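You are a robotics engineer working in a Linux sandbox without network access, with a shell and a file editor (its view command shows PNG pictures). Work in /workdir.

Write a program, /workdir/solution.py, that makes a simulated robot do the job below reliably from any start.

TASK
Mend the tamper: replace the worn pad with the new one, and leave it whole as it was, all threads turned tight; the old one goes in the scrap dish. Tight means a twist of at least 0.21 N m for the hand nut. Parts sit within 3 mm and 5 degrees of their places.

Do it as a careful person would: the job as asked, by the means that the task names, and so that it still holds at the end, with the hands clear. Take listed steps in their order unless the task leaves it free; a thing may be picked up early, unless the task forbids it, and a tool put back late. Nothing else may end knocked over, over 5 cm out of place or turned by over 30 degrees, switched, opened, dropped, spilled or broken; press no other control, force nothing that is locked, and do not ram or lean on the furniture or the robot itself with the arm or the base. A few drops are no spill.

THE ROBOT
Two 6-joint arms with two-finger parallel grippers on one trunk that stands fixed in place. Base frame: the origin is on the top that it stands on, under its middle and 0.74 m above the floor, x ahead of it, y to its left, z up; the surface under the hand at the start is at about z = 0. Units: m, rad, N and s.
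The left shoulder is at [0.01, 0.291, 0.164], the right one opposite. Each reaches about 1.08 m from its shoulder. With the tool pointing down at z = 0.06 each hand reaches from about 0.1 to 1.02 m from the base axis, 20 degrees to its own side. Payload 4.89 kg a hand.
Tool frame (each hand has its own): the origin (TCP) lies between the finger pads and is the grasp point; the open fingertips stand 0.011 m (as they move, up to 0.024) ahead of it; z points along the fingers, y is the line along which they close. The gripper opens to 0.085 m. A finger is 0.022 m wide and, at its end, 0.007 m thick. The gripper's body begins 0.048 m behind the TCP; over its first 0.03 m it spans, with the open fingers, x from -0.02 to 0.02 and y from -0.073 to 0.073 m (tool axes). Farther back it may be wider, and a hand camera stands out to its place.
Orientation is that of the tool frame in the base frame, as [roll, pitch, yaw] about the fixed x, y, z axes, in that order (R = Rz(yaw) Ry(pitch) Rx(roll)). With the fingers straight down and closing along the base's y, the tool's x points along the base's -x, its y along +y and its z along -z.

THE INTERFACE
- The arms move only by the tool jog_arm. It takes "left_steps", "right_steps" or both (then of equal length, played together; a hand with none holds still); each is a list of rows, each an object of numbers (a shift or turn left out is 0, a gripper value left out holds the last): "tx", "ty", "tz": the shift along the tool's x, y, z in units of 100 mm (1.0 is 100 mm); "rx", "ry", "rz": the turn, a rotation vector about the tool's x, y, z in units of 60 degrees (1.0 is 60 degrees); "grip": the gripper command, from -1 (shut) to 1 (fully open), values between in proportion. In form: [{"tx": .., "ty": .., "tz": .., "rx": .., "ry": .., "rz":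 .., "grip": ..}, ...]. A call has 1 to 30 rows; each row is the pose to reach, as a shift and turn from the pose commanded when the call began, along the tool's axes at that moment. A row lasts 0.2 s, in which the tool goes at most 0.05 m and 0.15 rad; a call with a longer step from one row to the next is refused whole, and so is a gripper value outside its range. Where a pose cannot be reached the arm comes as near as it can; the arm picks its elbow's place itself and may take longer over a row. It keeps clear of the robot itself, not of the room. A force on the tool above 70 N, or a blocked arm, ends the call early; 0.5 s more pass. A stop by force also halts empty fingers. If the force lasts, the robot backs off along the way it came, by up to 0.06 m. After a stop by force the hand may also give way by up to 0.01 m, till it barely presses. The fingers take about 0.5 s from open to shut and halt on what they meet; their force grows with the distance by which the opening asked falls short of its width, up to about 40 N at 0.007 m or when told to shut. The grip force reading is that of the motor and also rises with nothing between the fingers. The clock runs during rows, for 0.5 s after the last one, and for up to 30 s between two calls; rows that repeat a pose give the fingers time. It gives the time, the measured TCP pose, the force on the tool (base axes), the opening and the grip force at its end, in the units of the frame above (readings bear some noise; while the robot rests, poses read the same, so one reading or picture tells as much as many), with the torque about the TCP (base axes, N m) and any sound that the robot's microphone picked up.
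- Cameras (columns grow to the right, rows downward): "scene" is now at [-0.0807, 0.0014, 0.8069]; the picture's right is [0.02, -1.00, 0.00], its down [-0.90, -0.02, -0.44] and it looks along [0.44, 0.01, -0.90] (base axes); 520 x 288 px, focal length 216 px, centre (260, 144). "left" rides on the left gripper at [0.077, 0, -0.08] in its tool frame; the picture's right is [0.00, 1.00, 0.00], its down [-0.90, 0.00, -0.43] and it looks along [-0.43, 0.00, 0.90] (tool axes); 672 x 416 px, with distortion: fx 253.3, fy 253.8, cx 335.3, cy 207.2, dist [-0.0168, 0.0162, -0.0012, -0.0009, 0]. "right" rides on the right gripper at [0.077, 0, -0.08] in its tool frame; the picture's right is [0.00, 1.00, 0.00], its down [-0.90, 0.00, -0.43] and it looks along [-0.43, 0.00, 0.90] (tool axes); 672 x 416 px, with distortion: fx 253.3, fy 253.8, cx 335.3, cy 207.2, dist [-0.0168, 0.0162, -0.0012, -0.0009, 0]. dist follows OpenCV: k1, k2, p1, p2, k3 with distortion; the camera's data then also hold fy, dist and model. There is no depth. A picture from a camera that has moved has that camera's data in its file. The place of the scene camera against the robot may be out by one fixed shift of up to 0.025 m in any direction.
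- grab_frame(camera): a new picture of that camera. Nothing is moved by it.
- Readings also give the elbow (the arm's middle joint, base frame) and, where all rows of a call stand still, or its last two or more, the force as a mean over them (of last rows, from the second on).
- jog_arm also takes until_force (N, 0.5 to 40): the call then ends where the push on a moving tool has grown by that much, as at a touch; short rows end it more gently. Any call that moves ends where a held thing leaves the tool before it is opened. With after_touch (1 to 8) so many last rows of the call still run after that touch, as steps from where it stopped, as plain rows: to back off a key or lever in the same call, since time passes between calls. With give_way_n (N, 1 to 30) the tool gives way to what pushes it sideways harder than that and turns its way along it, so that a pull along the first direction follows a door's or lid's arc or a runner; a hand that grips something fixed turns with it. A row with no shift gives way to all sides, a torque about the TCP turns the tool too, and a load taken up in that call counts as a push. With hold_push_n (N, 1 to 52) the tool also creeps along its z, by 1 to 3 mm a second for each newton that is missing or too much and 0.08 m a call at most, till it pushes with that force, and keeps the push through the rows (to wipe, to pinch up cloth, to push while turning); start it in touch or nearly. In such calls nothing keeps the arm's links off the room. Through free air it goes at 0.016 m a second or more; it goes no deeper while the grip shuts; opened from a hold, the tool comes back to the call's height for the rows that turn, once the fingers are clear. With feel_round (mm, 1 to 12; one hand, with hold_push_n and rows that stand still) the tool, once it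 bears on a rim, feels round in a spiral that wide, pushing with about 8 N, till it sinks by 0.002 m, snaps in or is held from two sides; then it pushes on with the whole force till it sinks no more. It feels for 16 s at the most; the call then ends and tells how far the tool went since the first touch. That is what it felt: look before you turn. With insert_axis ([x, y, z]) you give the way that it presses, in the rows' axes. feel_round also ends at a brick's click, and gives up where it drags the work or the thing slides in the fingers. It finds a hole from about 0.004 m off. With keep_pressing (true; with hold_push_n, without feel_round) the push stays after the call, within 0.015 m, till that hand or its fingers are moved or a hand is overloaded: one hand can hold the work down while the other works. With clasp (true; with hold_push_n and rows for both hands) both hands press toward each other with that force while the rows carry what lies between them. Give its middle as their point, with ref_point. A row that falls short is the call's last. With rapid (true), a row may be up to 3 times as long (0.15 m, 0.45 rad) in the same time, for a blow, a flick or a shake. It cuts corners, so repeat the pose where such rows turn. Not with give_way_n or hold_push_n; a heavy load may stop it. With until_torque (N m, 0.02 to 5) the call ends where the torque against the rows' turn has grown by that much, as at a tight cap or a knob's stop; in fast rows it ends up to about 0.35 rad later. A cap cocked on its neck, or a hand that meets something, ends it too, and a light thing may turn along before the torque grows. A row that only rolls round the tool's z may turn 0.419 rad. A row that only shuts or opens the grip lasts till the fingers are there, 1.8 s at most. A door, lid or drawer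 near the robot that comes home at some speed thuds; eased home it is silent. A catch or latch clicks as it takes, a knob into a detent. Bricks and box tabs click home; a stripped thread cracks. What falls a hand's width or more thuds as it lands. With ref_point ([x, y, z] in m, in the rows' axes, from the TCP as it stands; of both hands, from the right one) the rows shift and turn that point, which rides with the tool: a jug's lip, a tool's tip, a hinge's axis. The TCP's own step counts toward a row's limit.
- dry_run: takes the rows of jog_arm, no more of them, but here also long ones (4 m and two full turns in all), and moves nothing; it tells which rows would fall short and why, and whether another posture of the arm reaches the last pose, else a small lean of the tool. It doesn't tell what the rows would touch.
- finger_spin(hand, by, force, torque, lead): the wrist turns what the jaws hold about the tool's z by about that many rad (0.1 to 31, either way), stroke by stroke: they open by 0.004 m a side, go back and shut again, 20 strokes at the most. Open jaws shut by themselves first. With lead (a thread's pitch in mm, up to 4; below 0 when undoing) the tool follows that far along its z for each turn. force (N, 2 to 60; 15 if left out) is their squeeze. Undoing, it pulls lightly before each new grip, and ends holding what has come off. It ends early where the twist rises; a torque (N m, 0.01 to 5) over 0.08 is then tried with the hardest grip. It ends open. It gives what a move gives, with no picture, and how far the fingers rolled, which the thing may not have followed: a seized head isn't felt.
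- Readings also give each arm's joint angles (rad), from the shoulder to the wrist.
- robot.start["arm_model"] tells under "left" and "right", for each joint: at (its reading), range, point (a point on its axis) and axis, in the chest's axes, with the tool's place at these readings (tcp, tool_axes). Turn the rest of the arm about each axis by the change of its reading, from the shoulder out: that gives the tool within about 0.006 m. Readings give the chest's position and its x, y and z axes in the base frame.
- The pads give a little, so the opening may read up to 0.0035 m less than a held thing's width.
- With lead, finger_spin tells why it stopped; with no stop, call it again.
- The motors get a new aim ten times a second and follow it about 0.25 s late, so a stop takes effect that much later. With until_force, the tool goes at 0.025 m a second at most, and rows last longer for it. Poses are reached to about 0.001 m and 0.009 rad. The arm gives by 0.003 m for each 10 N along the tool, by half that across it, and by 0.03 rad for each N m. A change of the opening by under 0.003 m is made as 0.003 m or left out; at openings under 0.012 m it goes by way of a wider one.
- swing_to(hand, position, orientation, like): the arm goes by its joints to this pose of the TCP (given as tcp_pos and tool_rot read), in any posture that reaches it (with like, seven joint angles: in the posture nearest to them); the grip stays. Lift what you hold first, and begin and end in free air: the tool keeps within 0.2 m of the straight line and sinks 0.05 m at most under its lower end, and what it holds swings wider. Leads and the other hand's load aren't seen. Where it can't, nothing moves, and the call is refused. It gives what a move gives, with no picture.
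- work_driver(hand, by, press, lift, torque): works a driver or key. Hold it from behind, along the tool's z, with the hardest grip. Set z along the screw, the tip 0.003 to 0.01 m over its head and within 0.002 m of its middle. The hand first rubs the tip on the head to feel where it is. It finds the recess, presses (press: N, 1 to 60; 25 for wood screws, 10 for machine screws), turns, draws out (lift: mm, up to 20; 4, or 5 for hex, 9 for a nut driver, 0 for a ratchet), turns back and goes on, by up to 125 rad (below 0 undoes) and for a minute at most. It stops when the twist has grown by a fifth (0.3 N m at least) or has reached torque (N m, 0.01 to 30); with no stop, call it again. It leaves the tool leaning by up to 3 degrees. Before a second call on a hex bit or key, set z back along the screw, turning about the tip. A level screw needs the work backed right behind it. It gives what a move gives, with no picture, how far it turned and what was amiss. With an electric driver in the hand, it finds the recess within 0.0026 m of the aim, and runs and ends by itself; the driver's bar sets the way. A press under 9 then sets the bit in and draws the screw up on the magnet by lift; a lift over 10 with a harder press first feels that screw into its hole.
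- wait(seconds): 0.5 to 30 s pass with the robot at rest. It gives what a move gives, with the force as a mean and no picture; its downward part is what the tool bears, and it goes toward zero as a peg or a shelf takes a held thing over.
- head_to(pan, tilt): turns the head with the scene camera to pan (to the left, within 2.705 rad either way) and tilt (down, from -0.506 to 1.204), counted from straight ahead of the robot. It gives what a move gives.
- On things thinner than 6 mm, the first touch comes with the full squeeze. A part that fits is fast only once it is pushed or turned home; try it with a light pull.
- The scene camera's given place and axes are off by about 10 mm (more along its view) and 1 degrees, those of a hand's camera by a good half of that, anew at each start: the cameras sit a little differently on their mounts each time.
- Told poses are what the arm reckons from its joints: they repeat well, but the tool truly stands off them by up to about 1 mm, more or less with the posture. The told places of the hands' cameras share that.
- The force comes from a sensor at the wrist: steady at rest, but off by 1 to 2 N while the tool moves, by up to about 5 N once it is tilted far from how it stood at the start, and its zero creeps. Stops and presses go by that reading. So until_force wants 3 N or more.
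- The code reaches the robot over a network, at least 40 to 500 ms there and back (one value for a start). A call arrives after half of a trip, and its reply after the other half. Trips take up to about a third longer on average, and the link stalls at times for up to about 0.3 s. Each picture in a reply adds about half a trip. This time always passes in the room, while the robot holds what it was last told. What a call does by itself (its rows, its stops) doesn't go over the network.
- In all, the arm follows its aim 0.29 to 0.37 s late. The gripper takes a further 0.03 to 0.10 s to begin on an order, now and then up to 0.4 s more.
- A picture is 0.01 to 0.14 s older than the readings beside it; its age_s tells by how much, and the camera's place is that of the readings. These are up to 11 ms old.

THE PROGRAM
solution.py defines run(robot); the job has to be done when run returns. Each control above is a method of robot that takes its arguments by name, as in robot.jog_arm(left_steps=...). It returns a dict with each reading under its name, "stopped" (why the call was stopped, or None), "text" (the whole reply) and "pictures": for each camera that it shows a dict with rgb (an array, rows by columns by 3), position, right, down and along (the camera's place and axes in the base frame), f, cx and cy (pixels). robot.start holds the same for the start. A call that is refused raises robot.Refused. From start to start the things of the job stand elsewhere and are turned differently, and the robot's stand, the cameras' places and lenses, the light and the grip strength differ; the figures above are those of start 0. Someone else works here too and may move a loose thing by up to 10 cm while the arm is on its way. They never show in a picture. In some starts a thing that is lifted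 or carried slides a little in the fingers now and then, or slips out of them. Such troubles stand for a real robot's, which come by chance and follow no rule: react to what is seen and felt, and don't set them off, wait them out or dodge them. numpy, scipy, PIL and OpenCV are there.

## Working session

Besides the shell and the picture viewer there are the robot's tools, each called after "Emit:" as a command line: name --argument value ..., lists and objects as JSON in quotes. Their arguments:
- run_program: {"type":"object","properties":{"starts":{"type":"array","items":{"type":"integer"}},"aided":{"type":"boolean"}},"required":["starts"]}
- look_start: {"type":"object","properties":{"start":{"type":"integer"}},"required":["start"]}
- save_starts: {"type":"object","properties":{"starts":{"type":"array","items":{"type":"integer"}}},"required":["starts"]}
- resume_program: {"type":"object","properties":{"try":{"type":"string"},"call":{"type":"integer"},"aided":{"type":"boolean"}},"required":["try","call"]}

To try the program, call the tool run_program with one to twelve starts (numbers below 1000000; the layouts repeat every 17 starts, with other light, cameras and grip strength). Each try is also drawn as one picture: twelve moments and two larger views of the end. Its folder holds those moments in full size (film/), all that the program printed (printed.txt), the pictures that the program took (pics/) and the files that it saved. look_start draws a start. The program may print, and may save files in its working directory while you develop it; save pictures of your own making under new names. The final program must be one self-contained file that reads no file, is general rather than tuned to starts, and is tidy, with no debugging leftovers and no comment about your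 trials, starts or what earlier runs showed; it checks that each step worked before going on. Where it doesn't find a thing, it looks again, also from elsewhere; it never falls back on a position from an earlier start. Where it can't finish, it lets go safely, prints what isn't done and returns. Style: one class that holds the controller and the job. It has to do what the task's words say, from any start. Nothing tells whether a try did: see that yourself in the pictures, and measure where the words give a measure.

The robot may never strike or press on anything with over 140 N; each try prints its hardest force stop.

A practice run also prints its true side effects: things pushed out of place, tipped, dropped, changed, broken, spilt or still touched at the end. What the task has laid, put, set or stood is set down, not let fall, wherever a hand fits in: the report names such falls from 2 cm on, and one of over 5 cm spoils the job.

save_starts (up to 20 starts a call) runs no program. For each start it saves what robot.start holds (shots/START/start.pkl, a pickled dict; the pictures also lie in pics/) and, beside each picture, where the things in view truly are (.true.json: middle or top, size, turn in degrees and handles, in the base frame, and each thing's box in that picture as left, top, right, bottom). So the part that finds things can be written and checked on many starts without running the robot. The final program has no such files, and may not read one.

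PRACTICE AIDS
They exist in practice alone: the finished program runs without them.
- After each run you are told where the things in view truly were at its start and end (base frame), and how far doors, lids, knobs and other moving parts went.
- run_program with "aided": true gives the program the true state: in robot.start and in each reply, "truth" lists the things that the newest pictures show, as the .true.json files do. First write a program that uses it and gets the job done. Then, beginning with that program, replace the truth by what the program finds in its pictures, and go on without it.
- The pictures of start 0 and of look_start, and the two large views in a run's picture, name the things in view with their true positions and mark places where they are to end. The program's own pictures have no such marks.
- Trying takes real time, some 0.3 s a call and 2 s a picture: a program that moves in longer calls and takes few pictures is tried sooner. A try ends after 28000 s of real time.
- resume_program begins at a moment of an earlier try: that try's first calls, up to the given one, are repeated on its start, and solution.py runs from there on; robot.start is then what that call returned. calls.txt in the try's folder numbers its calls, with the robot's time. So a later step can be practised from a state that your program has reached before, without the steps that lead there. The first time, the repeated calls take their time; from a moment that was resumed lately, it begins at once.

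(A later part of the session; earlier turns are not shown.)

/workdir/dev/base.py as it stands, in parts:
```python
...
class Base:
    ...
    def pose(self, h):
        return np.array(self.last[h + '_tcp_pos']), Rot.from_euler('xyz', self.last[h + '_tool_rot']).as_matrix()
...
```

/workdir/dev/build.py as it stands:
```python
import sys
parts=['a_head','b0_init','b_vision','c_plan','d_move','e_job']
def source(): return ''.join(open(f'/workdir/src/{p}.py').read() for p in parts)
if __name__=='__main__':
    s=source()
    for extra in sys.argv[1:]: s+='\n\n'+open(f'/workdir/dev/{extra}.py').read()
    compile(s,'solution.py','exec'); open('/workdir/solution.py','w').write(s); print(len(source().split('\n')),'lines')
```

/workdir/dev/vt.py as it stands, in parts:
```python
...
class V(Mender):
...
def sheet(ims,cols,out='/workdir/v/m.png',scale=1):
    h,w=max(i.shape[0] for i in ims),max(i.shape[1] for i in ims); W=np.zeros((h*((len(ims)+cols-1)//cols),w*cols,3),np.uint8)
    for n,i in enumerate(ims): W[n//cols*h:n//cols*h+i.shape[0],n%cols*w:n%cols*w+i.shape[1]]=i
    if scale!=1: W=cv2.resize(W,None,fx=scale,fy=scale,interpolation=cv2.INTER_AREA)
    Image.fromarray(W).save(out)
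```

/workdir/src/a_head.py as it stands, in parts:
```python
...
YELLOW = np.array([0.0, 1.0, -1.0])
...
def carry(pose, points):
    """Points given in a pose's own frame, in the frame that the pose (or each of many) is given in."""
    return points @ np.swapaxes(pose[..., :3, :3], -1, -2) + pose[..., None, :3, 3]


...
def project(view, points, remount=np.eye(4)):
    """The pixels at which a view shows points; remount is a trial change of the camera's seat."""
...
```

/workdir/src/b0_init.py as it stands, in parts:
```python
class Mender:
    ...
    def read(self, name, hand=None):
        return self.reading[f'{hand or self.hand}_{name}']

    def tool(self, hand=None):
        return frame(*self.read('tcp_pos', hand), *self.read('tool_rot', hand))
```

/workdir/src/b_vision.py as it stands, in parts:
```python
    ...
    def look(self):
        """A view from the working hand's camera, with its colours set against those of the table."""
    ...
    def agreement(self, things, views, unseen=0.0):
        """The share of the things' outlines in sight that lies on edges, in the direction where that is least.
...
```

```bash
cd /workdir; grep -n "slipped" runs/011_start30/log.txt | head -2; awk '$1>400 && $1<445' runs/011_start30/log.txt | cut -c1-200; echo; awk '$2>425 && $2<445' runs/011_start30/raw.txt | cut -c1-420; cat runs/011_start30/printed.txt | tail -5
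```

```text
342: 438.9     !! approach(<generator object Mender) RuntimeError('the spacer slipped out of the fingers')
 400.7    move(<0.1952 0.0592 0.1620 h-87.4 t0.0>) -> False right <0.1959 0.0591 0.1620 h-87.5 t0.2> F [0.0, 0.1, 0.7] T 0.01 g 0.0483
 400.7    LOOK 31 call 236 
 400.7    refine(tamper, [view view], 0.002) -> 0.84 <0.1951 0.0592 0.0000 h-87.4 t0.0>
 402.4    settle(<0.1951 0.0592 0.1620 h-87.4 t0.0>) -> None right <0.1948 0.0591 0.1619 h-87.5 t0.2> F [0.1, -0.4, 0.4] T 0.03 g 0.0483
 405.3    rise(-0.0479, 0.01, until_force=8) -> False right <0.1949 0.0591 0.1144 h-87.5 t0.2> F [-0.1, -0.4, 0.5] T 0.03 g 0.0483
 407.3   set_gap(0) -> None right <0.1951 0.0591 0.1145 h-87.4 t0.4> F [-0.4, -1.8, 3.2] T 0.01 g 0.03
 407.3   lift(top bar)
 410.2    rise(0.0475, 0.01, until_force=25) -> False right <0.1949 0.0588 0.1616 h-87.5 t0.2> F [0.3, -0.6, -3.5] T 0.0 g 0.03
 410.2  lay_down(None)
 410.2   carry_to(None)
 410.2    approach(<generator object Mender)
 410.2     in_reach([7]) -> True 
 412.4    .. -> [3] right <0.3078 0.0965 0.0859 h-87.4 t0.2> F [-0.1, -0.5, -2.7] T 0.01 g 0.03
 412.4    LOOK 32 call 243 *top bar d(1.0 -1.4 0.2) y0.5 t0; leaflet d(-3.2 -1.8 0.5) y0.3 t0
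 412.4    has_slid(view) -> False <-0.0000 -0.0000 0.0264 h0.0 t0.0>
 414.1   move(<0.3080 0.0960 0.0464 h-87.5 t0.0>) -> False right <0.3076 0.0955 0.0477 h-87.4 t0.2> F [-0.2, 0.2, -2.8] T 0.01 g 0.03
 417.0   rise(-0.0243, 0.003, until_force=6) -> True right <0.3074 0.0960 0.0266 h-87.4 t0.4> F [0.1, -0.2, -2.5] T 0.02 g 0.03
 418.3   set_gap(0.048) -> None right <0.3074 0.0960 0.0266 h-87.4 t0.3> F [0.7, 0.1, 0.1] T 0.02 g 0.0483
 419.8   rise(0.06) -> False right <0.3075 0.0960 0.0864 h-87.4 t0.3> F [-0.5, 0.0, -0.2] T -0.01 g 0.0483
 419.8 CALL 247
 419.8 bring(spacer, None)
 419.8  pick(spacer, None)
 419.8   reach_for(spacer, <function Mender.pick.<l)
 419.8    approach(<generator object Mender)
 419.8     in_reach([7]) -> True 
 422.3    .. -> [<0.1890 0.1940 0.0917 h-87.4 t0.0>] right <0.1885 0.1941 0.2406 h-87.5 t0.2> F [0.1, 0.2, 0.2] T 0.0 g 0.0483
 423.6    set_gap(0.04) -> None right <0.1884 0.1941 0.2405 h-87.5 t0.2> F [0.2, 0.2, 0.2] T 0.0 g 0.0405
 423.6    LOOK 33 call 251 
 423.6    refine(tamper, [view]) -> 0.8676 <0.1950 0.0596 0.0000 h-87.3 t0.0>
 425.4    move(<0.1887 0.1945 0.1637 h-87.3 t0.0>) -> False right <0.1888 0.1935 0.1633 h-87.5 t0.2> F [-0.2, 0.2, 0.7] T 0.01 g 0.0405
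 425.4    LOOK 34 call 253 
 425.4    refine(tamper, [view view], 0.002) -> 0.8685 <0.1952 0.0593 0.0000 h-87.4 t0.0>
 427.1    settle(<0.1889 0.1942 0.1637 h-87.4 t0.0>) -> None right <0.1885 0.1945 0.1633 h-87.5 t0.2> F [0.0, 0.2, 1.1] T 0.01 g 0.0405
 431.1    rise(-0.0716, 0.01, until_force=8) -> False right <0.1889 0.1947 0.0917 h-87.5 t0.2> F [0.0, 0.2, 0.6] T -0.01 g 0.0405
 432.4   set_gap(0) -> None right <0.1890 0.1947 0.0917 h-87.5 t0.2> F [-0.1, -0.2, 1.0] T -0.01 g 0.0219
 432.4   lift(spacer)
 436.3    rise(0.072, 0.01, until_force=25) -> False right <0.1887 0.1946 0.1636 h-87.5 t0.2> F [-0.1, -0.6, 0.1] T -0.01 g 0.0219
 436.3  lay_down(None)
 436.3   carry_to(None)
 436.3    approach(<generator object Mender)
 436.3     in_reach([9]) -> True 
 438.9     !! approach(<generator object Mender) RuntimeError('the spacer slipped out of the fingers')
 438.9  recover()
 440.1   set_gap(0.015) -> None right <0.3782 0.0741 0.0888 h-116.9 t0.1> F [0.1, -0.4, 0.2] T 0.01 g 0.0149
 444.5   rise(0.0812, 0.01, until_force=30) -> False right <0.3778 0.0739 0.1702 h-116.9 t0.1> F [0.1, -0.4, 0.4] T -0.01 g 0.0149
 444.5  pick(spacer, None)
 444.5   reach_for(spacer, <function Mender.pick.<l)
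 444.5    approach(<generator object Mender)
 444.5     in_reach([3]) -> True 

252 425.4 jog_arm right 3 {'tz': 0.77}  [0.1888, 0.1935, 0.1633] [3.14, -0.003, -1.527] [-0.2, 0.2, 0.7] [-0.01, -0.02, 0.01] 0.0405 0.3  
254 427.1 jog_arm right 2 {'tx': -0.01}  [0.1885, 0.1945, 0.1633] [-3.141, -0.003, -1.527] [0.0, 0.2, 1.1] [0.0, 0.0, 0.01] 0.0405 0.1  
255 431.1 jog_arm right 9 {'tx': -0.002, 'tz': 0.716} {'until_force': 8} [0.1889, 0.1947, 0.0917] [-3.141, -0.003, -1.527] [0.0, 0.2, 0.6] [-0.02, -0.02, -0.01] 0.0405 0.0  
256 432.4 jog_arm right 1 {'grip': -1.0}  [0.189, 0.1947, 0.0917] [-3.141, -0.003, -1.527] [-0.1, -0.2, 1.0] [0.03, -0.05, -0.01] 0.0219 44.5  
257 436.3 jog_arm right 9 {'tx': 0.002, 'tz': -0.72} {'until_force': 25} [0.1887, 0.1946, 0.1636] [-3.141, -0.003, -1.527] [-0.1, -0.6, 0.1] [0.1, 0.0, -0.01] 0.0219 44.8  
259 438.9 jog_arm right 7 {'tx': 1.303, 'ty': -1.865, 'tz': 0.76, 'rz': 0.5}  [0.3782, 0.074, 0.0889] [-3.14, -0.002, -2.04] [0.3, -0.2, 0.3] [0.05, 0.04, 0.02] 0.0 31.8 stopped in row 7 (right hand): the held thing left the tool; the commanded pose is now the measured one time_s: 438.9 | left_tcp_pos: [0.5005, 0.2002, 0.7996] | left_tool_rot: [-3.14, 1.005, 3.14] | left_wrist_force: [-1.7, -1.3, -2.0] | left_ft_torq
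260 440.1 jog_arm right 1 {'grip': -0.647}  [0.3782, 0.0741, 0.0888] [-3.14, -0.002, -2.04] [0.1, -0.4, 0.2] [0.06, 0.02, 0.01] 0.0149 0.1  
261 444.5 jog_arm right 10 {'tx': 0.002, 'ty': -0.001, 'tz': -0.812} {'until_force': 30} [0.3778, 0.0739, 0.1702] [-3.14, -0.002, -2.04] [0.1, -0.4, 0.4] [0.08, 0.02, -0.01] 0.0149 0.0  
Stopped: the spacer is nowhere to be seen. Not done: take the tamper apart, put the worn pad in the scrap dish, fit the new pad, build the tamper up.
t=675 7 setbacks
```

```bash
cd /workdir; for d in runs/011_start*; do echo "== $d"; grep 'LOOK' $d/log.txt | grep -o '\*[a-z ]* d([^)]*) y[^ ]* t[0-9.]*' | tr '\n' ';' | sed 's/ y0.0//g; s/\*//g; s/hand //g' | cut -c1-900; echo; done
```

```text
== runs/011_start17
nut d(-1.1 -1.0 1.8) t0;nut d(-0.6 2.5 0.8) t0;top bar d(-0.1 1.9 0.5) y-0.3 t0;spacer d(-0.2 1.7 0.4) t0;spacer d(0.2 1.4 -0.2) t0;guide bar d(0.3 2.1 -0.2) y0.2 t0;worn pad d(0.0 -0.1 -0.3) t0;worn pad d(0.7 0.4 0.2) t0;new pad d(-0.4 2.3 0.4) t0;new pad d(0.4 2.1 0.6) t0;guide bar d(0.3 1.4 -0.3) y-0.4 t0;guide bar d(0.5 1.7 -0.4) y-0.4 t0;spacer d(0.7 1.3 -0.0) t0;spacer d(0.6 1.5 0.2) t0;spacer d(1.1 2.1 0.1) t0;spacer d(0.8 2.2 -0.1) t0;top bar d(0.2 1.0 -0.1) y-0.1 t0;top bar d(0.2 1.8 0.8) y0.4 t0;nut d(-2.3 1.2 -0.2) t0;nut d(-2.5 1.4 0.2) t0;nut d(-2.2 2.1 0.3) t0;nut d(-2.0 1.3 -0.0) t0;

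== runs/011_start18

== runs/011_start20
nut d(1.7 0.8 -0.3) t0;nut d(0.5 -0.6 0.0) t0;top bar d(0.7 0.8 -3.6) y-0.0 t0;spacer d(0.6 0.6 -0.6) t0;spacer d(0.7 0.6 -0.4) t0;guide bar d(0.5 1.5 -3.4) y-0.0 t0;worn pad d(-0.7 0.5 -0.6) t0;worn pad d(-1.0 0.0 -0.0) t0;new pad d(0.3 -0.0 -0.5) t1;new pad d(-0.1 -0.3 -0.4) t1;new pad d(1.7 -9.0 -4.7) t28;new pad d(2.9 -9.0 -11.8) t37;new pad d(3.1 -8.8 -12.3) t36;new pad d(6.5 -1.6 -26.6) t48;new pad d(4.0 -2.0 -23.6) t53;new pad d(1.2 -4.0 -21.9) t58;new pad d(0.8 -7.8 -25.3) t58;new pad d(-2.6 -11.7 -10.2) t44;new pad d(-9.0 -8.4 -10.9) t44;new pad d(-8.2 -9.0 -10.4) t42;

== runs/011_start22
nut d(1.3 0.7 0.5) t1;

== runs/011_start23
nut d(-0.2 -1.1 -0.4) t0;nut d(-2.6 0.3 0.4) t0;top bar d(-1.4 -0.6 0.4) y0.6 t0;spacer d(-1.3 -0.0 -0.2) t0;spacer d(-0.9 1.8 -3.9) t15;spacer d(-1.5 0.6 0.4) t0;guide bar d(-2.0 0.1 -0.4) y0.5 t0;worn pad d(1.5 -1.3 -0.3) t1;worn pad d(1.2 -1.2 -0.3) t0;new pad d(0.5 0.0 0.7) t0;new pad d(1.0 -0.1 0.5) t0;new pad d(-4.1 -0.7 5.3) t21;new pad d(2.2 -0.4 -0.4) t0;new pad d(1.8 -1.0 -0.1) t0;new pad d(9.7 -6.9 -8.3) t34;new pad d(9.4 -6.5 -8.6) t34;new pad d(9.0 -5.8 -13.0) t38;

== runs/011_start24
nut d(-0.5 -0.4 -0.2) t0;nut d(0.1 -1.0 -0.9) t0;top bar d(-0.1 -0.0 0.8) y0.5 t0;spacer d(-0.3 -0.5 0.2) t0;spacer d(-1.0 -0.4 0.0) t0;guide bar d(0.3 0.1 0.4) y0.3 t0;worn pad d(-0.2 -0.2 0.3) t0;worn pad d(0.0 -0.2 0.6) t0;new pad d(-0.8 0.3 -0.4) t0;new pad d(-0.7 0.1 -0.3) t0;new pad d(6.8 7.8 -4.7) t32;new pad d(5.7 8.0 -6.6) t31;new pad d(6.2 -0.9 -25.3) t47;

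== runs/011_start25

== runs/011_start26

== runs/011_start27
nut d(-0.3 1.5 0.7) t0;nut d(-0.0 0.7 -0.8) t0;top bar d(-0.1 2.5 -0.4) y0.3 t0;spacer d(0.9 0.7 -0.4) t0;spacer d(-0.5 4.1 -15.5) t16;spacer d(-0.5 4.4 2.6) t3;guide bar d(-0.8 0.7 -0.7) y0.4 t0;worn pad d(-0.0 0.7 -4.1) t0;worn pad d(0.1 1.4 -4.3) t0;new pad d(-0.4 1.0 -0.2) t0;new pad d(0.0 1.1 -0.2) t0;new pad d(10.6 -2.2 -10.5) t40;

== runs/011_start29
nut d(-1.2 1.0 -0.6) t0;nut d(-0.4 1.4 0.4) t0;top bar d(-0.5 1.5 -1.0) y-0.3 t0;spacer d(-0.2 -0.7 0.0) t0;spacer d(-0.9 -0.4 0.2) t1;guide bar d(-0.8 -1.1 0.7) y0.5 t0;worn pad d(-0.8 -1.0 0.2) t0;worn pad d(-0.3 -0.2 -0.3) t0;new pad d(-1.2 -0.1 -0.0) t0;new pad d(-0.4 0.1 1.0) t0;new pad d(2.9 4.0 -4.5) t23;new pad d(-3.5 3.1 10.4) t15;new pad d(0.2 -0.8 -0.3) t0;new pad d(0.4 -0.4 -0.2) t0;new pad d(6.6 7.0 -9.0) t33;

== runs/011_start30
nut d(1.1 -0.4 -0.1) t0;nut d(1.2 -0.8 -0.1) t0;top bar d(1.0 -1.4 0.2) y0.5 t0;

== runs/011_start32
nut d(0.2 -0.4 0.2) t1;nut d(-1.2 0.2 0.7) t0;top bar d(-1.1 0.1 0.3) y0.6 t0;spacer d(-0.3 0.5 0.0) t0;spacer d(-1.0 -0.2 0.8) t0;guide bar d(-0.8 0.1 0.5) y0.6 t0;worn pad d(0.0 -0.5 0.7) t0;worn pad d(-0.7 -0.6 0.4) t0;new pad d(-0.8 0.4 0.4) t0;new pad d(-0.9 0.0 0.4) t0;new pad d(10.0 -1.5 -5.7) t32;new pad d(4.5 5.8 -28.2) t47;new pad d(4.4 5.4 -27.7) t50;
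```

View /workdir/runs/011_start17/film.png

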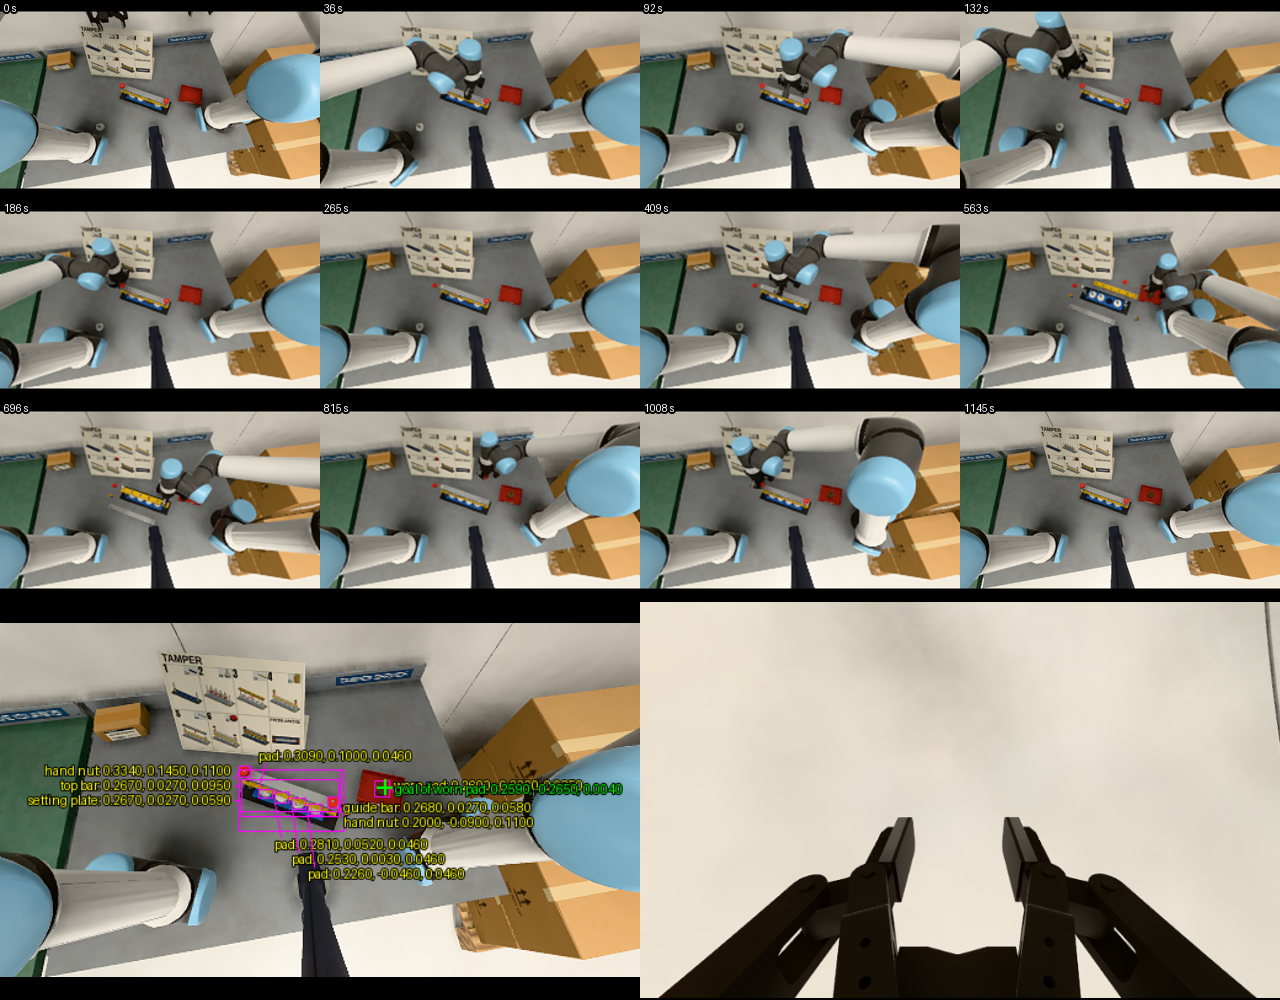

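```bash
cd /workdir; awk '$2>845 && $2<935' runs/011_start17/raw.txt | cut -c1-230 | sed 's/jog_arm //; s/; the commanded.*//' | tail -48
```

```text
439 848.6 right 15 {'rz': 5.443, 'tz': 0.011} {'until_torque': 0.22} [0.2005, -0.0902, 0.1344] [-3.14, 0.002, 1.073] [-1.0, 0.8, -0.1] [-0.07, -0.33, -0.02] 0.0293 41.4  
440 850.0 right 1 {'grip': -0.059}  [0.2005, -0.0902, 0.1344] [-3.14, 0.002, 1.073] [-0.3, -0.1, 0.1] [0.06, -0.04, 0.0] 0.04 0.1  
441 854.0 right 15 {'rz': -5.442, 'tz': 0.01}  [0.2003, -0.0899, 0.1334] [-3.138, 0.002, 0.492] [-0.8, 0.2, 0.3] [-0.02, -0.12, -0.01] 0.04 0.1  
442 855.4 right 1 {'grip': -1.0}  [0.2003, -0.09, 0.1335] [-3.14, 0.002, 0.492] [0.0, -0.9, 0.6] [0.05, -0.1, 0.0] 0.0293 40.7  
443 859.5 right 15 {'rz': 5.443, 'tz': 0.011} {'until_torque': 0.22} [0.2004, -0.0903, 0.1324] [-3.14, 0.0, 1.077] [-0.6, -0.2, 0.7] [0.08, -0.04, 0.01] 0.0293 40.8  
444 861.0 right 1 {'grip': -0.059}  [0.2004, -0.0903, 0.1324] [-3.14, -0.002, 1.077] [-0.2, -0.1, 0.7] [0.04, -0.02, 0.0] 0.04 0.0  
445 865.0 right 15 {'rz': -5.438}  [0.2003, -0.0902, 0.132] [-3.137, 0.007, 0.488] [0.4, -0.3, 0.1] [0.08, 0.05, -0.02] 0.04 0.0  
446 866.5 right 1 {'grip': -1.0}  [0.2003, -0.0901, 0.1322] [-3.136, 0.005, 0.487] [0.2, -0.1, 0.7] [0.09, 0.01, -0.01] 0.0296 41.3  
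447 870.5 right 15 {'rz': 5.443, 'tz': 0.011} {'until_torque': 0.22} [0.2005, -0.0901, 0.1308] [-3.138, 0.0, 1.072] [-0.5, 0.8, 0.4] [-0.11, -0.22, -0.01] 0.0296 41.1  
448 872.0 right 1 {'grip': -0.059}  [0.2005, -0.0901, 0.1308] [-3.138, 0.0, 1.072] [0.2, 0.6, 0.4] [-0.04, 0.05, -0.02] 0.0403 0.1  
449 876.0 right 15 {'rz': -5.442, 'tz': -0.01}  [0.2, -0.0902, 0.1327] [-3.141, 0.002, 0.487] [-0.3, 0.3, 0.2] [-0.04, -0.05, -0.01] 0.0403 0.1  
450 877.4 right 1 {'grip': -1.0}  [0.2, -0.0902, 0.1328] [-3.141, 0.002, 0.485] [-0.3, 0.3, 0.8] [-0.01, -0.04, -0.01] 0.0299 41.0  
451 881.4 right 15 {'rz': 5.443, 'tz': 0.011} {'until_torque': 0.22} [0.2005, -0.0902, 0.1314] [3.141, 0.002, 1.063] [-0.1, 0.9, 0.1] [-0.05, -0.03, -0.05] 0.0299 40.6  
452 882.9 right 1 {'grip': -0.059}  [0.2005, -0.0902, 0.1314] [-3.14, 0.002, 1.065] [0.1, 0.0, 0.0] [0.0, 0.02, -0.01] 0.0397 0.0  
453 886.9 right 15 {'rz': -5.45, 'tz': 0.01}  [0.2005, -0.09, 0.13] [-3.136, 0.003, 0.492] [0.1, 0.1, -0.1] [0.04, 0.02, -0.04] 0.0397 0.0  
454 888.3 right 1 {'grip': -1.0}  [0.2005, -0.09, 0.1301] [-3.138, 0.003, 0.49] [0.0, 0.3, 0.1] [0.01, 0.0, -0.04] 0.0299 40.8  
455 892.4 right 15 {'rz': 5.443, 'tz': 0.011} {'until_torque': 0.22} [0.2005, -0.0901, 0.1289] [-3.138, -0.002, 1.072] [-0.6, 0.7, 0.1] [-0.05, -0.21, -0.06] 0.0299 40.8  
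456 893.8 right 1 {'grip': -0.059}  [0.2005, -0.0901, 0.1289] [-3.138, -0.002, 1.072] [-0.2, 0.5, 0.2] [-0.05, -0.03, -0.03] 0.0403 0.0  
457 897.8 right 15 {'rz': -5.441}  [0.2004, -0.0897, 0.1288] [-3.141, 0.007, 0.492] [-0.2, 0.1, -0.1] [0.01, -0.01, -0.01] 0.0403 0.0  
458 899.3 right 1 {'grip': -1.0}  [0.2006, -0.0898, 0.129] [-3.141, 0.007, 0.491] [0.2, -1.0, 0.9] [-0.01, -0.03, 0.01] 0.0299 41.1  
459 904.5 right 21 {'rz': 2.722, 'tz': 0.006} {'until_torque': 0.22} [0.2006, -0.0898, 0.1284] [3.14, 0.0, -2.358] [-0.1, 0.6, 0.0] [-0.08, -0.02, -0.04] 0.0299 41.0  
460 907.0 right 21 {'rz': 2.722, 'tz': 0.006} {'until_torque': 0.22} [0.2006, -0.0898, 0.1284] [3.14, -0.002, -3.135] [-1.4, -0.5, 1.5] [0.1, -0.09, -0.15] 0.0299 40.8 stopped in row 6 (right hand): the torque grew by the 
461 908.4 right 1 {'grip': -0.059}  [0.2007, -0.0898, 0.1284] [3.14, -0.001, -3.131] [-0.2, 0.4, 0.3] [-0.04, -0.03, 0.02] 0.0403 0.0  
462 911.5 right 10 {'rz': -3.457, 'tz': -0.01}  [0.201, -0.0896, 0.1291] [-3.14, 0.003, 0.489] [0.0, 0.0, 0.3] [0.04, 0.03, 0.0] 0.0403 0.1  
463 912.9 right 1 {'grip': -1.0}  [0.2011, -0.0897, 0.1292] [-3.14, 0.003, 0.487] [1.1, 0.1, 0.4] [0.04, -0.08, -0.02] 0.0296 40.9  
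464 919.0 right 29 {'rz': 1.05, 'tz': 0.002} {'until_torque': 0.4} [0.201, -0.0898, 0.1285] [-3.14, 0.0, 0.021] [-0.1, 1.4, 0.0] [-0.09, -0.14, -0.12] 0.0287 40.5 stopped in row 13 (right hand): the torque grew by the amou
465 920.4 right 1 {'grip': -0.059}  [0.201, -0.0898, 0.1285] [-3.141, 0.0, 0.033] [-0.2, 0.3, 0.0] [-0.01, -0.01, -0.01] 0.0397 0.1  
466 922.0 right 3 {'rz': -0.436}  [0.201, -0.0897, 0.1284] [3.141, 0.0, 0.489] [0.2, 0.4, 0.2] [-0.03, 0.05, -0.01] 0.0397 0.1  
467 923.4 right 1 {'grip': -1.0}  [0.2009, -0.0896, 0.1285] [3.141, 0.0, 0.489] [-0.8, 0.7, 0.4] [0.14, -0.05, 0.11] 0.0293 40.9  
468 924.7 right 29 {'rz': 1.05, 'tz': 0.002} {'until_torque': 0.4} [0.201, -0.0896, 0.1283] [3.138, 0.0, 0.478] [-0.4, 1.0, -0.1] [-0.05, -0.11, -0.28] 0.0293 40.4 stopped in row 3 (right hand): the torque grew by the amou
469 926.1 right 1 {'grip': 0.129}  [0.201, -0.0895, 0.1284] [3.138, 0.0, 0.482] [-0.1, 0.6, 0.3] [-0.07, -0.02, -0.01] 0.0481 0.1  
470 927.6 right 2 {'ty': 0.001, 'tz': -0.336}  [0.2005, -0.0899, 0.1621] [3.138, 0.0, 0.482] [-0.5, -0.1, -0.3] [0.03, -0.05, -0.01] 0.0481 0.1  
472 931.2 right 11 {'tx': 3.222, 'ty': -1.772, 'tz': -0.78, 'rz': -0.042}  [0.4033, 0.2175, 0.2396] [3.14, 0.0, 0.527] [-0.2, 0.1, 0.0] [0.01, -0.02, -0.02] 0.0481 0.0  
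473 932.5 right 1 {'grip': 0.129}  [0.4032, 0.2172, 0.2396] [3.14, -0.002, 0.527] [-0.2, 0.2, 0.1] [-0.01, -0.02, -0.01] 0.0481 0.1  
```

```bash
cd /workdir; cat runs/009_start2/printed.txt | cut -c1-200 | tail -60
```

```text
(no output)
```

```bash
cd /workdir; ls runs/009_start2; wc runs/009_start2/*.txt; for k in 2 9; do grep -n -i "torque\|turn\|roll" runs/009_start$k/log*.txt | tail -40 | cut -c1-220; done; awk '$2>1085' runs/011_start17/raw.txt | cut -c1-200 | sed 's/jog_arm //; s/; the commanded.*//' | tail -18
```

```text
calls.txt
film
film.png
log.txt
pics
printed.txt
shots.pkl
solution.py
   81   324  1553 runs/009_start2/calls.txt
  102  1731 10306 runs/009_start2/log.txt
    0     0     0 runs/009_start2/printed.txt
  183  2055 11859 total
8:8 13.2 roll [0.2777, 0.0461, 0.3001] [-3.133, -0.005, 1.294] F [-0.6, 0.6, 0.0] T [-0.1, -0.08, 0.01] 0.0852 0.0 
10:10 15.5 roll [0.2777, 0.0462, 0.3002] [3.138, -0.01, 2.872] F [-0.8, -0.1, 0.1] T [0.02, -0.11, 0.0] 0.0852 0.1 
12:12 17.7 roll [0.2778, 0.0464, 0.3002] [3.131, 0.003, -1.843] F [0.0, 0.0, 0.2] T [-0.02, 0.0, -0.01] 0.0852 0.1 
14:14 20.0 roll [0.2779, 0.0463, 0.3] [-3.137, 0.014, -0.276] F [-1.1, 0.4, 0.1] T [-0.06, -0.15, 0.01] 0.0852 0.1 
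18:18 24.3 roll [0.2784, 0.0447, 0.1696] [3.133, 0.009, -1.855] F [-0.8, -0.3, 0.6] T [0.04, -0.1, 0.01] 0.0852 0.1 
20:20 26.5 roll [0.2786, 0.045, 0.1699] [3.137, -0.007, 2.862] F [0.2, 0.1, 0.0] T [-0.02, 0.03, 0.0] 0.0852 0.2 
22:22 28.8 roll [0.2785, 0.0449, 0.1693] [-3.133, -0.009, 1.299] F [-0.3, 0.7, 0.0] T [-0.11, -0.05, 0.01] 0.0852 0.1 
25:25 32.8 roll [0.2786, 0.0477, 0.3009] [3.138, -0.011, -3.135] F [-0.4, 0.2, 0.2] T [-0.02, -0.06, -0.01] 0.0852 0.0 
31:31 46.0 roll [0.2778, 0.0455, 0.3] [-3.14, 0.003, -0.272] F [0.3, -0.8, -1.6] T [0.12, 0.05, -0.01] 0.0852 0.1 
33:33 48.2 roll [0.2779, 0.0455, 0.2999] [-3.142, 0.003, 1.306] F [-0.3, -0.7, -0.6] T [0.1, -0.04, -0.01] 0.0852 0.1 
35:35 50.3 roll [0.2778, 0.0455, 0.2998] [3.14, 0.004, 2.864] F [0.4, -0.4, -0.9] T [0.06, 0.06, -0.02] 0.0852 0.0 
37:37 52.4 roll [0.2777, 0.0455, 0.3002] [3.141, 0.0, -1.843] F [-0.1, 0.3, -0.4] T [-0.04, -0.01, 0.0] 0.0852 0.0 
41:41 56.7 roll [0.2779, 0.0473, 0.1701] [-3.136, -0.002, 2.871] F [-0.2, -0.4, -0.6] T [0.07, -0.02, 0.02] 0.0852 0.0 
43:43 58.8 roll [0.2777, 0.0472, 0.17] [3.142, 0.002, 1.298] F [0.3, -0.2, -0.5] T [0.04, 0.05, 0.0] 0.0852 0.0 
45:45 60.9 roll [0.2777, 0.0471, 0.1698] [-3.141, 0.004, -0.272] F [0.1, -0.7, -1.2] T [0.1, 0.02, 0.01] 0.0852 0.0 
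47:47 63.6 roll [0.2776, 0.0472, 0.1704] [3.138, 0.002, 2.422] F [0.5, -0.8, -1.0] T [0.12, 0.08, 0.0] 0.0852 0.0 
55:54 72.8 undo 0.10 [0.3138, 0.177, 0.1281] [3.14, 0.0, 2.429] F [0.5, -0.4, -1.1] T [-0.21, 0.05, 0.02] 0.0296 42.8 stopped in row 2 (left hand): the torque grew by the amount asked; the commanded pose is now the measu
58:57 83.9 roll [0.3137, 0.1764, 0.1278] [3.14, -0.002, -2.66] F [1.1, -4.7, -1.6] T [0.09, 0.09, -0.01] 0.0296 42.6 
60:59 95.6 up 0.10 [0.3136, 0.1769, 0.1274] [-3.141, 0.0, 2.543] F [-0.1, 0.7, -0.7] T [-0.32, 0.28, 0.0] 0.0296 43.1 stopped in row 17 (left hand): the torque grew by the amount asked; the commanded pose is now the meas
64:61 97.4 up 0.15 [0.3136, 0.177, 0.1273] [-3.141, 0.0, 2.506] F [0.1, 0.0, -0.3] T [-0.24, 0.28, -0.09] 0.0296 42.5 stopped in row 3 (left hand): the torque grew by the amount asked; the commanded pose is now the measu
68:63 101.5 up 0.20 [0.3137, 0.1771, 0.127] [-3.14, 0.0, 2.304] F [0.7, -0.2, -0.3] T [0.14, 0.12, 0.11] 0.0296 42.7 stopped in row 8 (left hand): the torque grew by the amount asked; the commanded pose is now the measur
72:65 103.2 up 0.25 [0.3137, 0.1771, 0.127] [-3.14, 0.0, 2.291] F [-0.1, 0.6, -0.1] T [-0.18, 0.24, -0.27] 0.0296 43.4 stopped in row 3 (left hand): the torque grew by the amount asked; the commanded pose is now the meas
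76:67 105.6 up 0.30 [0.3136, 0.177, 0.127] [-3.138, 0.0, 2.23] F [0.3, -0.7, -1.4] T [0.23, -0.35, -0.13] 0.0296 42.2 stopped in row 4 (left hand): the torque grew by the amount asked; the commanded pose is now the measu
80:69 107.3 up 0.35 [0.3136, 0.177, 0.127] [-3.138, 0.0, 2.22] F [1.1, -0.7, -0.6] T [0.22, -0.13, -0.25] 0.0296 42.7 stopped in row 3 (left hand): the torque grew by the amount asked; the commanded pose is now the measu
84:71 110.4 up 0.40 [0.3136, 0.1771, 0.1268] [-3.138, 0.0, 2.107] F [-1.6, -0.7, 0.6] T [0.09, 0.0, -0.26] 0.0296 42.9 stopped in row 6 (left hand): the torque grew by the amount asked; the commanded pose is now the meas
88:73 112.2 up 0.50 [0.3137, 0.1771, 0.1268] [-3.138, -0.002, 2.075] F [-0.3, -0.4, -1.1] T [0.05, -0.04, -0.37] 0.0296 43.1 stopped in row 3 (left hand): the torque grew by the amount asked; the commanded pose is now th
92:75 114.0 up 0.60 [0.3137, 0.1771, 0.1267] [-3.138, -0.002, 2.063] F [0.4, 0.5, -0.6] T [-0.08, 0.18, -0.22] 0.0296 43.2 stopped in row 3 (left hand): the torque grew by the amount asked; the commanded pose is now the 
8:8 12.8 roll [0.2497, -0.0397, 0.2999] [-3.133, -0.005, 1.119] F [0.0, 0.0, 0.0] T [0.0, 0.0, 0.02] 0.0852 0.0 
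10:10 14.6 roll [0.2493, -0.0394, 0.2998] [3.136, -0.003, 2.702] F [-0.2, 0.3, 0.4] T [-0.03, -0.04, 0.0] 0.0852 0.1 
12:12 16.3 roll [0.2493, -0.0395, 0.2996] [3.135, 0.002, -2.021] F [-0.4, 0.5, 0.1] T [-0.06, -0.05, -0.01] 0.0852 0.0 
14:14 18.1 roll [0.2494, -0.0394, 0.2995] [-3.135, 0.009, -0.448] F [-0.4, -0.1, -0.2] T [0.02, -0.07, 0.0] 0.0852 0.0 
18:18 21.6 roll [0.2498, -0.042, 0.1709] [3.136, 0.007, -2.028] F [-0.3, 0.5, 0.0] T [-0.05, -0.06, 0.01] 0.0852 0.0 
20:20 23.4 roll [0.2494, -0.0409, 0.171] [3.135, -0.002, 2.691] F [-0.2, 0.5, 0.0] T [-0.04, -0.03, 0.0] 0.0852 0.0 
22:22 25.2 roll [0.2497, -0.041, 0.1708] [-3.136, -0.007, 1.12] F [-0.3, 0.4, -0.1] T [-0.04, -0.05, -0.01] 0.0852 0.0 
25:25 28.6 roll [0.2495, -0.0398, 0.2998] [3.135, -0.002, -3.138] F [0.1, 0.2, -0.4] T [-0.01, 0.02, 0.0] 0.0852 0.0 
31:31 40.9 roll [0.2506, -0.0399, 0.2994] [-3.138, 0.002, -0.443] F [0.0, 0.0, 0.3] T [-0.01, 0.01, 0.0] 0.0852 0.0 
33:33 42.7 roll [0.2507, -0.04, 0.2992] [-3.14, 0.001, 1.129] F [0.1, -1.1, -0.4] T [0.15, 0.01, 0.0] 0.0852 0.0 
35:35 44.5 roll [0.2506, -0.04, 0.3001] [-3.14, 0.002, 2.696] F [-1.3, -0.3, 0.2] T [0.04, -0.18, 0.0] 0.0852 0.0 
37:37 46.2 roll [0.2507, -0.04, 0.3] [-3.141, 0.002, -2.013] F [-0.2, -0.4, 0.4] T [0.07, -0.03, 0.0] 0.0852 0.1 
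41:41 49.7 roll [0.2495, -0.0395, 0.1692] [-3.14, 0.001, 2.69] F [0.9, -0.5, 0.8] T [0.08, 0.13, 0.0] 0.0852 0.1 
43:43 51.4 roll [0.2494, -0.0398, 0.1699] [-3.138, 0.003, 1.127] F [-0.7, -0.7, -0.2] T [0.09, -0.1, 0.01] 0.0852 0.1 
45:45 53.2 roll [0.2495, -0.04, 0.17] [-3.14, 0.003, -0.447] F [-0.3, -0.4, 0.5] T [0.04, -0.04, 0.0] 0.0852 0.0 
47:47 55.5 roll [0.2494, -0.0398, 0.1696] [3.14, -0.002, 2.244] F [-0.6, -0.6, 0.5] T [0.09, -0.09, 0.0] 0.0852 0.1 
55:54 63.0 undo 0.10 [0.1285, 0.0175, 0.1281] [3.142, -0.002, 2.252] F [-0.4, -0.9, 0.0] T [0.11, -0.17, 0.11] 0.0296 35.8 stopped in row 3 (left hand): the torque grew by the amount asked; the commanded pose is now the 
58:57 72.8 roll [0.1289, 0.0192, 0.128] [3.138, -0.002, -2.841] F [1.4, 7.9, 2.7] T [0.0, 0.0, -0.03] 0.0296 35.7 
60:59 83.2 up 0.10 [0.1287, 0.0175, 0.1279] [3.139, -0.002, 2.409] F [0.9, 0.0, -0.2] T [0.0, 0.08, 0.01] 0.0296 36.3 stopped in row 16 (left hand): the torque grew by the amount asked; the commanded pose is now the meas
64:61 86.1 up 0.15 [0.1285, 0.0174, 0.1278] [3.14, -0.002, 2.283] F [0.4, -0.9, 0.3] T [0.04, 0.23, -0.12] 0.0296 35.4 stopped in row 5 (left hand): the torque grew by the amount asked; the commanded pose is now the meas
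68:63 87.6 up 0.20 [0.1285, 0.0174, 0.1277] [3.141, -0.002, 2.26] F [0.1, 0.7, 1.8] T [0.02, -0.04, -0.04] 0.0296 35.4 stopped in row 3 (left hand): the torque grew by the amount asked; the commanded pose is now the meas
72:65 89.3 up 0.25 [0.1284, 0.0173, 0.1276] [3.141, -0.002, 2.196] F [-0.2, -1.0, 0.0] T [0.12, -0.2, -0.16] 0.0296 35.9 stopped in row 3 (left hand): the torque grew by the amount asked; the commanded pose is now the me
76:67 90.9 up 0.30 [0.1283, 0.0173, 0.1276] [-3.14, -0.004, 2.152] F [0.4, -1.3, -0.1] T [0.11, 0.07, -0.24] 0.0296 36.0 stopped in row 3 (left hand): the torque grew by the amount asked; the commanded pose is now the me
80:69 92.6 up 0.35 [0.1283, 0.0172, 0.1275] [-3.14, -0.004, 2.096] F [0.3, -0.6, 0.0] T [0.08, -0.06, -0.29] 0.0296 35.8 stopped in row 3 (left hand): the torque grew by the amount asked; the commanded pose is now the me
84:71 94.2 up 0.40 [0.1282, 0.0172, 0.1274] [-3.138, -0.004, 2.053] F [0.4, -0.2, 1.4] T [0.07, 0.02, -0.24] 0.0296 36.1 stopped in row 3 (left hand): the torque grew by the amount asked; the commanded pose is now the me
88:73 96.4 up 0.50 [0.1279, 0.0171, 0.1276] [-3.138, -0.004, 1.979] F [0.1, -0.3, 0.2] T [0.05, 0.19, -0.11] 0.0296 35.8 stopped in row 4 (left hand): the torque grew by the amount asked; the commanded pose is now the me
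92:75 101.8 up 0.60 [0.1273, 0.0167, 0.1269] [-3.137, 0.0, 1.544] F [-0.7, 1.3, 2.8] T [0.16, 0.35, -0.12] 0.0292 35.8 stopped in row 16 (left hand): the torque grew by the amount asked; the commanded pose is now the mea
575 1105.2 right 1 {'grip': -1.0}  [0.334, 0.1442, 0.1291] [3.136, -0.002, 0.618] [-0.6, 0.1, 0.8] [0.11, 0.01, 0.01] 0.0296 40.8  
576 1110.0 right 19 {'rz': 2.54, 'tz': 0.005} {'until_torque': 0.22} [0.3349, 0.145, 0.1285] [3.142, -0.002, -2.046] [2.8, 3.8, -0.1] [-0.02, -0.1, 0.02] 0.0296 41.0  
577 1111.8 right 1 {'grip': -0.059}  [0.3349, 0.145, 0.1285] [-3.141, 0.0, -2.049] [-0.9, -0.1, -0.2] [0.05, -0.13, -0.02] 0.04 0.0  
578 1114.5 right 8 {'rz': -2.54}  [0.3341, 0.1444, 0.1287] [3.138, 0.0, 0.618] [0.1, 0.4, 0.3] [-0.03, 0.02, -0.01] 0.04 0.1  
579 1115.9 right 1 {'grip': -1.0}  [0.3341, 0.1443, 0.1289] [3.138, -0.002, 0.616] [0.2, -0.1, 0.8] [0.04, 0.0, -0.01] 0.0296 40.8  
580 1118.0 right 19 {'rz': 2.54, 'tz': 0.005} {'until_torque': 0.22} [0.334, 0.1446, 0.1283] [3.14, 0.0, -0.005] [-1.6, -0.2, -0.2] [0.24, -0.21, -0.16] 0.0293 40.8 stopped in row 6 (right han
581 1119.6 right 1 {'grip': -0.059}  [0.3339, 0.1446, 0.1288] [3.14, 0.0, -0.003] [-1.2, -0.5, -0.1] [0.09, -0.17, 0.0] 0.04 0.1  
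582 1121.2 right 3 {'rz': -0.587}  [0.3339, 0.1446, 0.1286] [3.14, 0.0, 0.614] [-0.3, -0.3, 0.0] [0.05, -0.03, -0.02] 0.04 0.0  
583 1122.6 right 1 {'grip': -1.0}  [0.3341, 0.1443, 0.1288] [3.14, 0.0, 0.611] [0.4, -1.1, 0.3] [-0.09, -0.1, -0.01] 0.0296 40.9  
584 1127.4 right 29 {'rz': 1.05, 'tz': 0.002} {'until_torque': 0.4} [0.3337, 0.1444, 0.1282] [-3.141, 0.002, 0.258] [-0.5, -0.3, 0.3] [-0.17, 0.0, -0.23] 0.0287 40.8 stopped in row 10 (right h
585 1128.8 right 1 {'grip': -0.059}  [0.3338, 0.1444, 0.1282] [-3.142, 0.002, 0.269] [0.0, -0.5, -0.2] [0.1, -0.01, -0.01] 0.0397 0.1  
586 1130.2 right 2 {'rz': -0.327}  [0.3338, 0.1441, 0.128] [3.141, 0.002, 0.609] [-0.4, -0.3, 0.2] [0.07, -0.04, 0.0] 0.0397 0.0  
587 1131.6 right 1 {'grip': -1.0}  [0.334, 0.1439, 0.1282] [3.139, 0.002, 0.609] [0.2, -0.8, 0.4] [0.12, -0.12, 0.08] 0.0296 40.6  
588 1133.5 right 29 {'rz': 1.05, 'tz': 0.002} {'until_torque': 0.4} [0.3339, 0.1439, 0.1281] [3.14, 0.002, 0.52] [-0.4, 0.0, 0.3] [0.0, -0.03, -0.3] 0.0296 40.7 stopped in row 3 (right hand): 
589 1134.9 right 1 {'grip': 0.129}  [0.3339, 0.1439, 0.1279] [3.14, 0.002, 0.531] [0.1, 0.3, -0.2] [-0.01, 0.03, 0.0] 0.0484 0.0  
590 1136.3 right 2 {'tx': -0.001, 'ty': 0.001, 'tz': -0.341}  [0.3339, 0.1443, 0.1628] [3.141, 0.002, 0.531] [-0.5, -0.2, -0.1] [0.05, -0.07, -0.02] 0.0484 0.1  
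591 1142.0 right 23 {'tx': -0.234, 'ty': 2.821, 'tz': -4.73, 'rx': 0.712, 'ry': 0.654, 'rz': 2.446}  [0.4562, -0.1106, 0.6358] [-2.506, 0.4, -2.063] [-1.0, -0.4, 1.3] [0.03, 0.03, 0.0] 0.0484 
592 1144.8 right 9 {'tx': -0.108, 'ty': -1.681, 'tz': -0.916, 'rx': 0.119, 'ry': -0.235, 'rz': 0.901}  [0.5011, -0.1991, 0.7995] [-3.133, 1.0, -3.138] [-1.0, -1.2, 1.8] [0.09, 0.15, 0.1] 0.048
```

```bash
cd /workdir
cat > dev/rv.py <<'EOF'
"""replay of recorded views: rv.load('011_start17') -> list of (record, Mender with the state then, view)"""
import sys,os
os.environ['OMP_NUM_THREADS']='1'; os.environ['OPENBLAS_NUM_THREADS']='1'
exec(open('/workdir/dev/vt.py').read())
def records(run):
    f=open('/workdir/runs/%s/views.pkl'%run,'rb')
    while True:
        try: yield pickle.load(f)
        except EOFError: return
def restore(r,k):
    m=V(k); fresh=dict(vars(m)); st=r['state']
    for key in('mount','grey','calibrated','camera_to_tool','hand','grasp'): setattr(m,key,st[key])
    old=[st['tamper'],st['dish'],st['leaflet'],*st['parts']]
    for a,b in zip([m.tamper,m.dish,m.leaflet,*m.parts],old):
        a.pose,a.home,a.on_tamper=b.pose,b.home,b.on_tamper
        if b is st['held']: m.held=a
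        if b.name=='worn pad': a.name=b.name; a.solids[0].colour=YELLOW
    m.reading=r['reading']; m.robot.s=r['picture']
    return m,m.look()
EOF
cat > dev/t11.py <<'EOF'
exec(open('/workdir/dev/rv.py').read())
ims=[]
for k in (17,20,23,27):
    R=list(records('011_start%d'%k))
    sel=[r for r in R if r['state']['top_bar'].on_tamper is None and r['state']['guide_bar'].on_tamper is not None and r['state']['held'] is None][:4]
    for r in (sel[0],sel[1],sel[2]):
        m,v=restore(r,k); sp=min(m.spacers,key=lambda s:norm(s.pose[:3,3]-v.tool[:3,3]))
        c=project(v,carry(sp.pose,np.array([[0,0,.012]])))[0].astype(int); im=(v.rgb*115).clip(0,255).astype(np.uint8)
        im=cv2.copyMakeBorder(im,60,60,60,60,0)[c[1]:c[1]+120,c[0]:c[0]+120]
        ims.append(cv2.resize(im,None,fx=2.5,fy=2.5,interpolation=cv2.INTER_CUBIC)[::-1,::-1])
        print(k,round(v.tool[2,3],2),'spacer agr %.2f'%m.agreement([sp],[v]),'guide %.2f'%m.agreement([m.guide_bar],[v]))
sheet(ims,6)
EOF
python3 dev/t11.py
```

```text
17 0.24 spacer agr 0.08 guide 0.65
17 0.16 spacer agr 0.12 guide 0.59
17 0.24 spacer agr 0.05 guide 0.92
20 0.24 spacer agr 0.26 guide 0.60
20 0.16 spacer agr 0.12 guide 0.55
20 0.24 spacer agr 0.11 guide 0.94
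23 0.24 spacer agr 0.23 guide 0.57
23 0.16 spacer agr 0.24 guide 0.64
23 0.24 spacer agr 0.15 guide 0.83
27 0.24 spacer agr 0.20 guide 0.77
27 0.16 spacer agr 0.20 guide 0.59
27 0.24 spacer agr 0.17 guide 0.86
```

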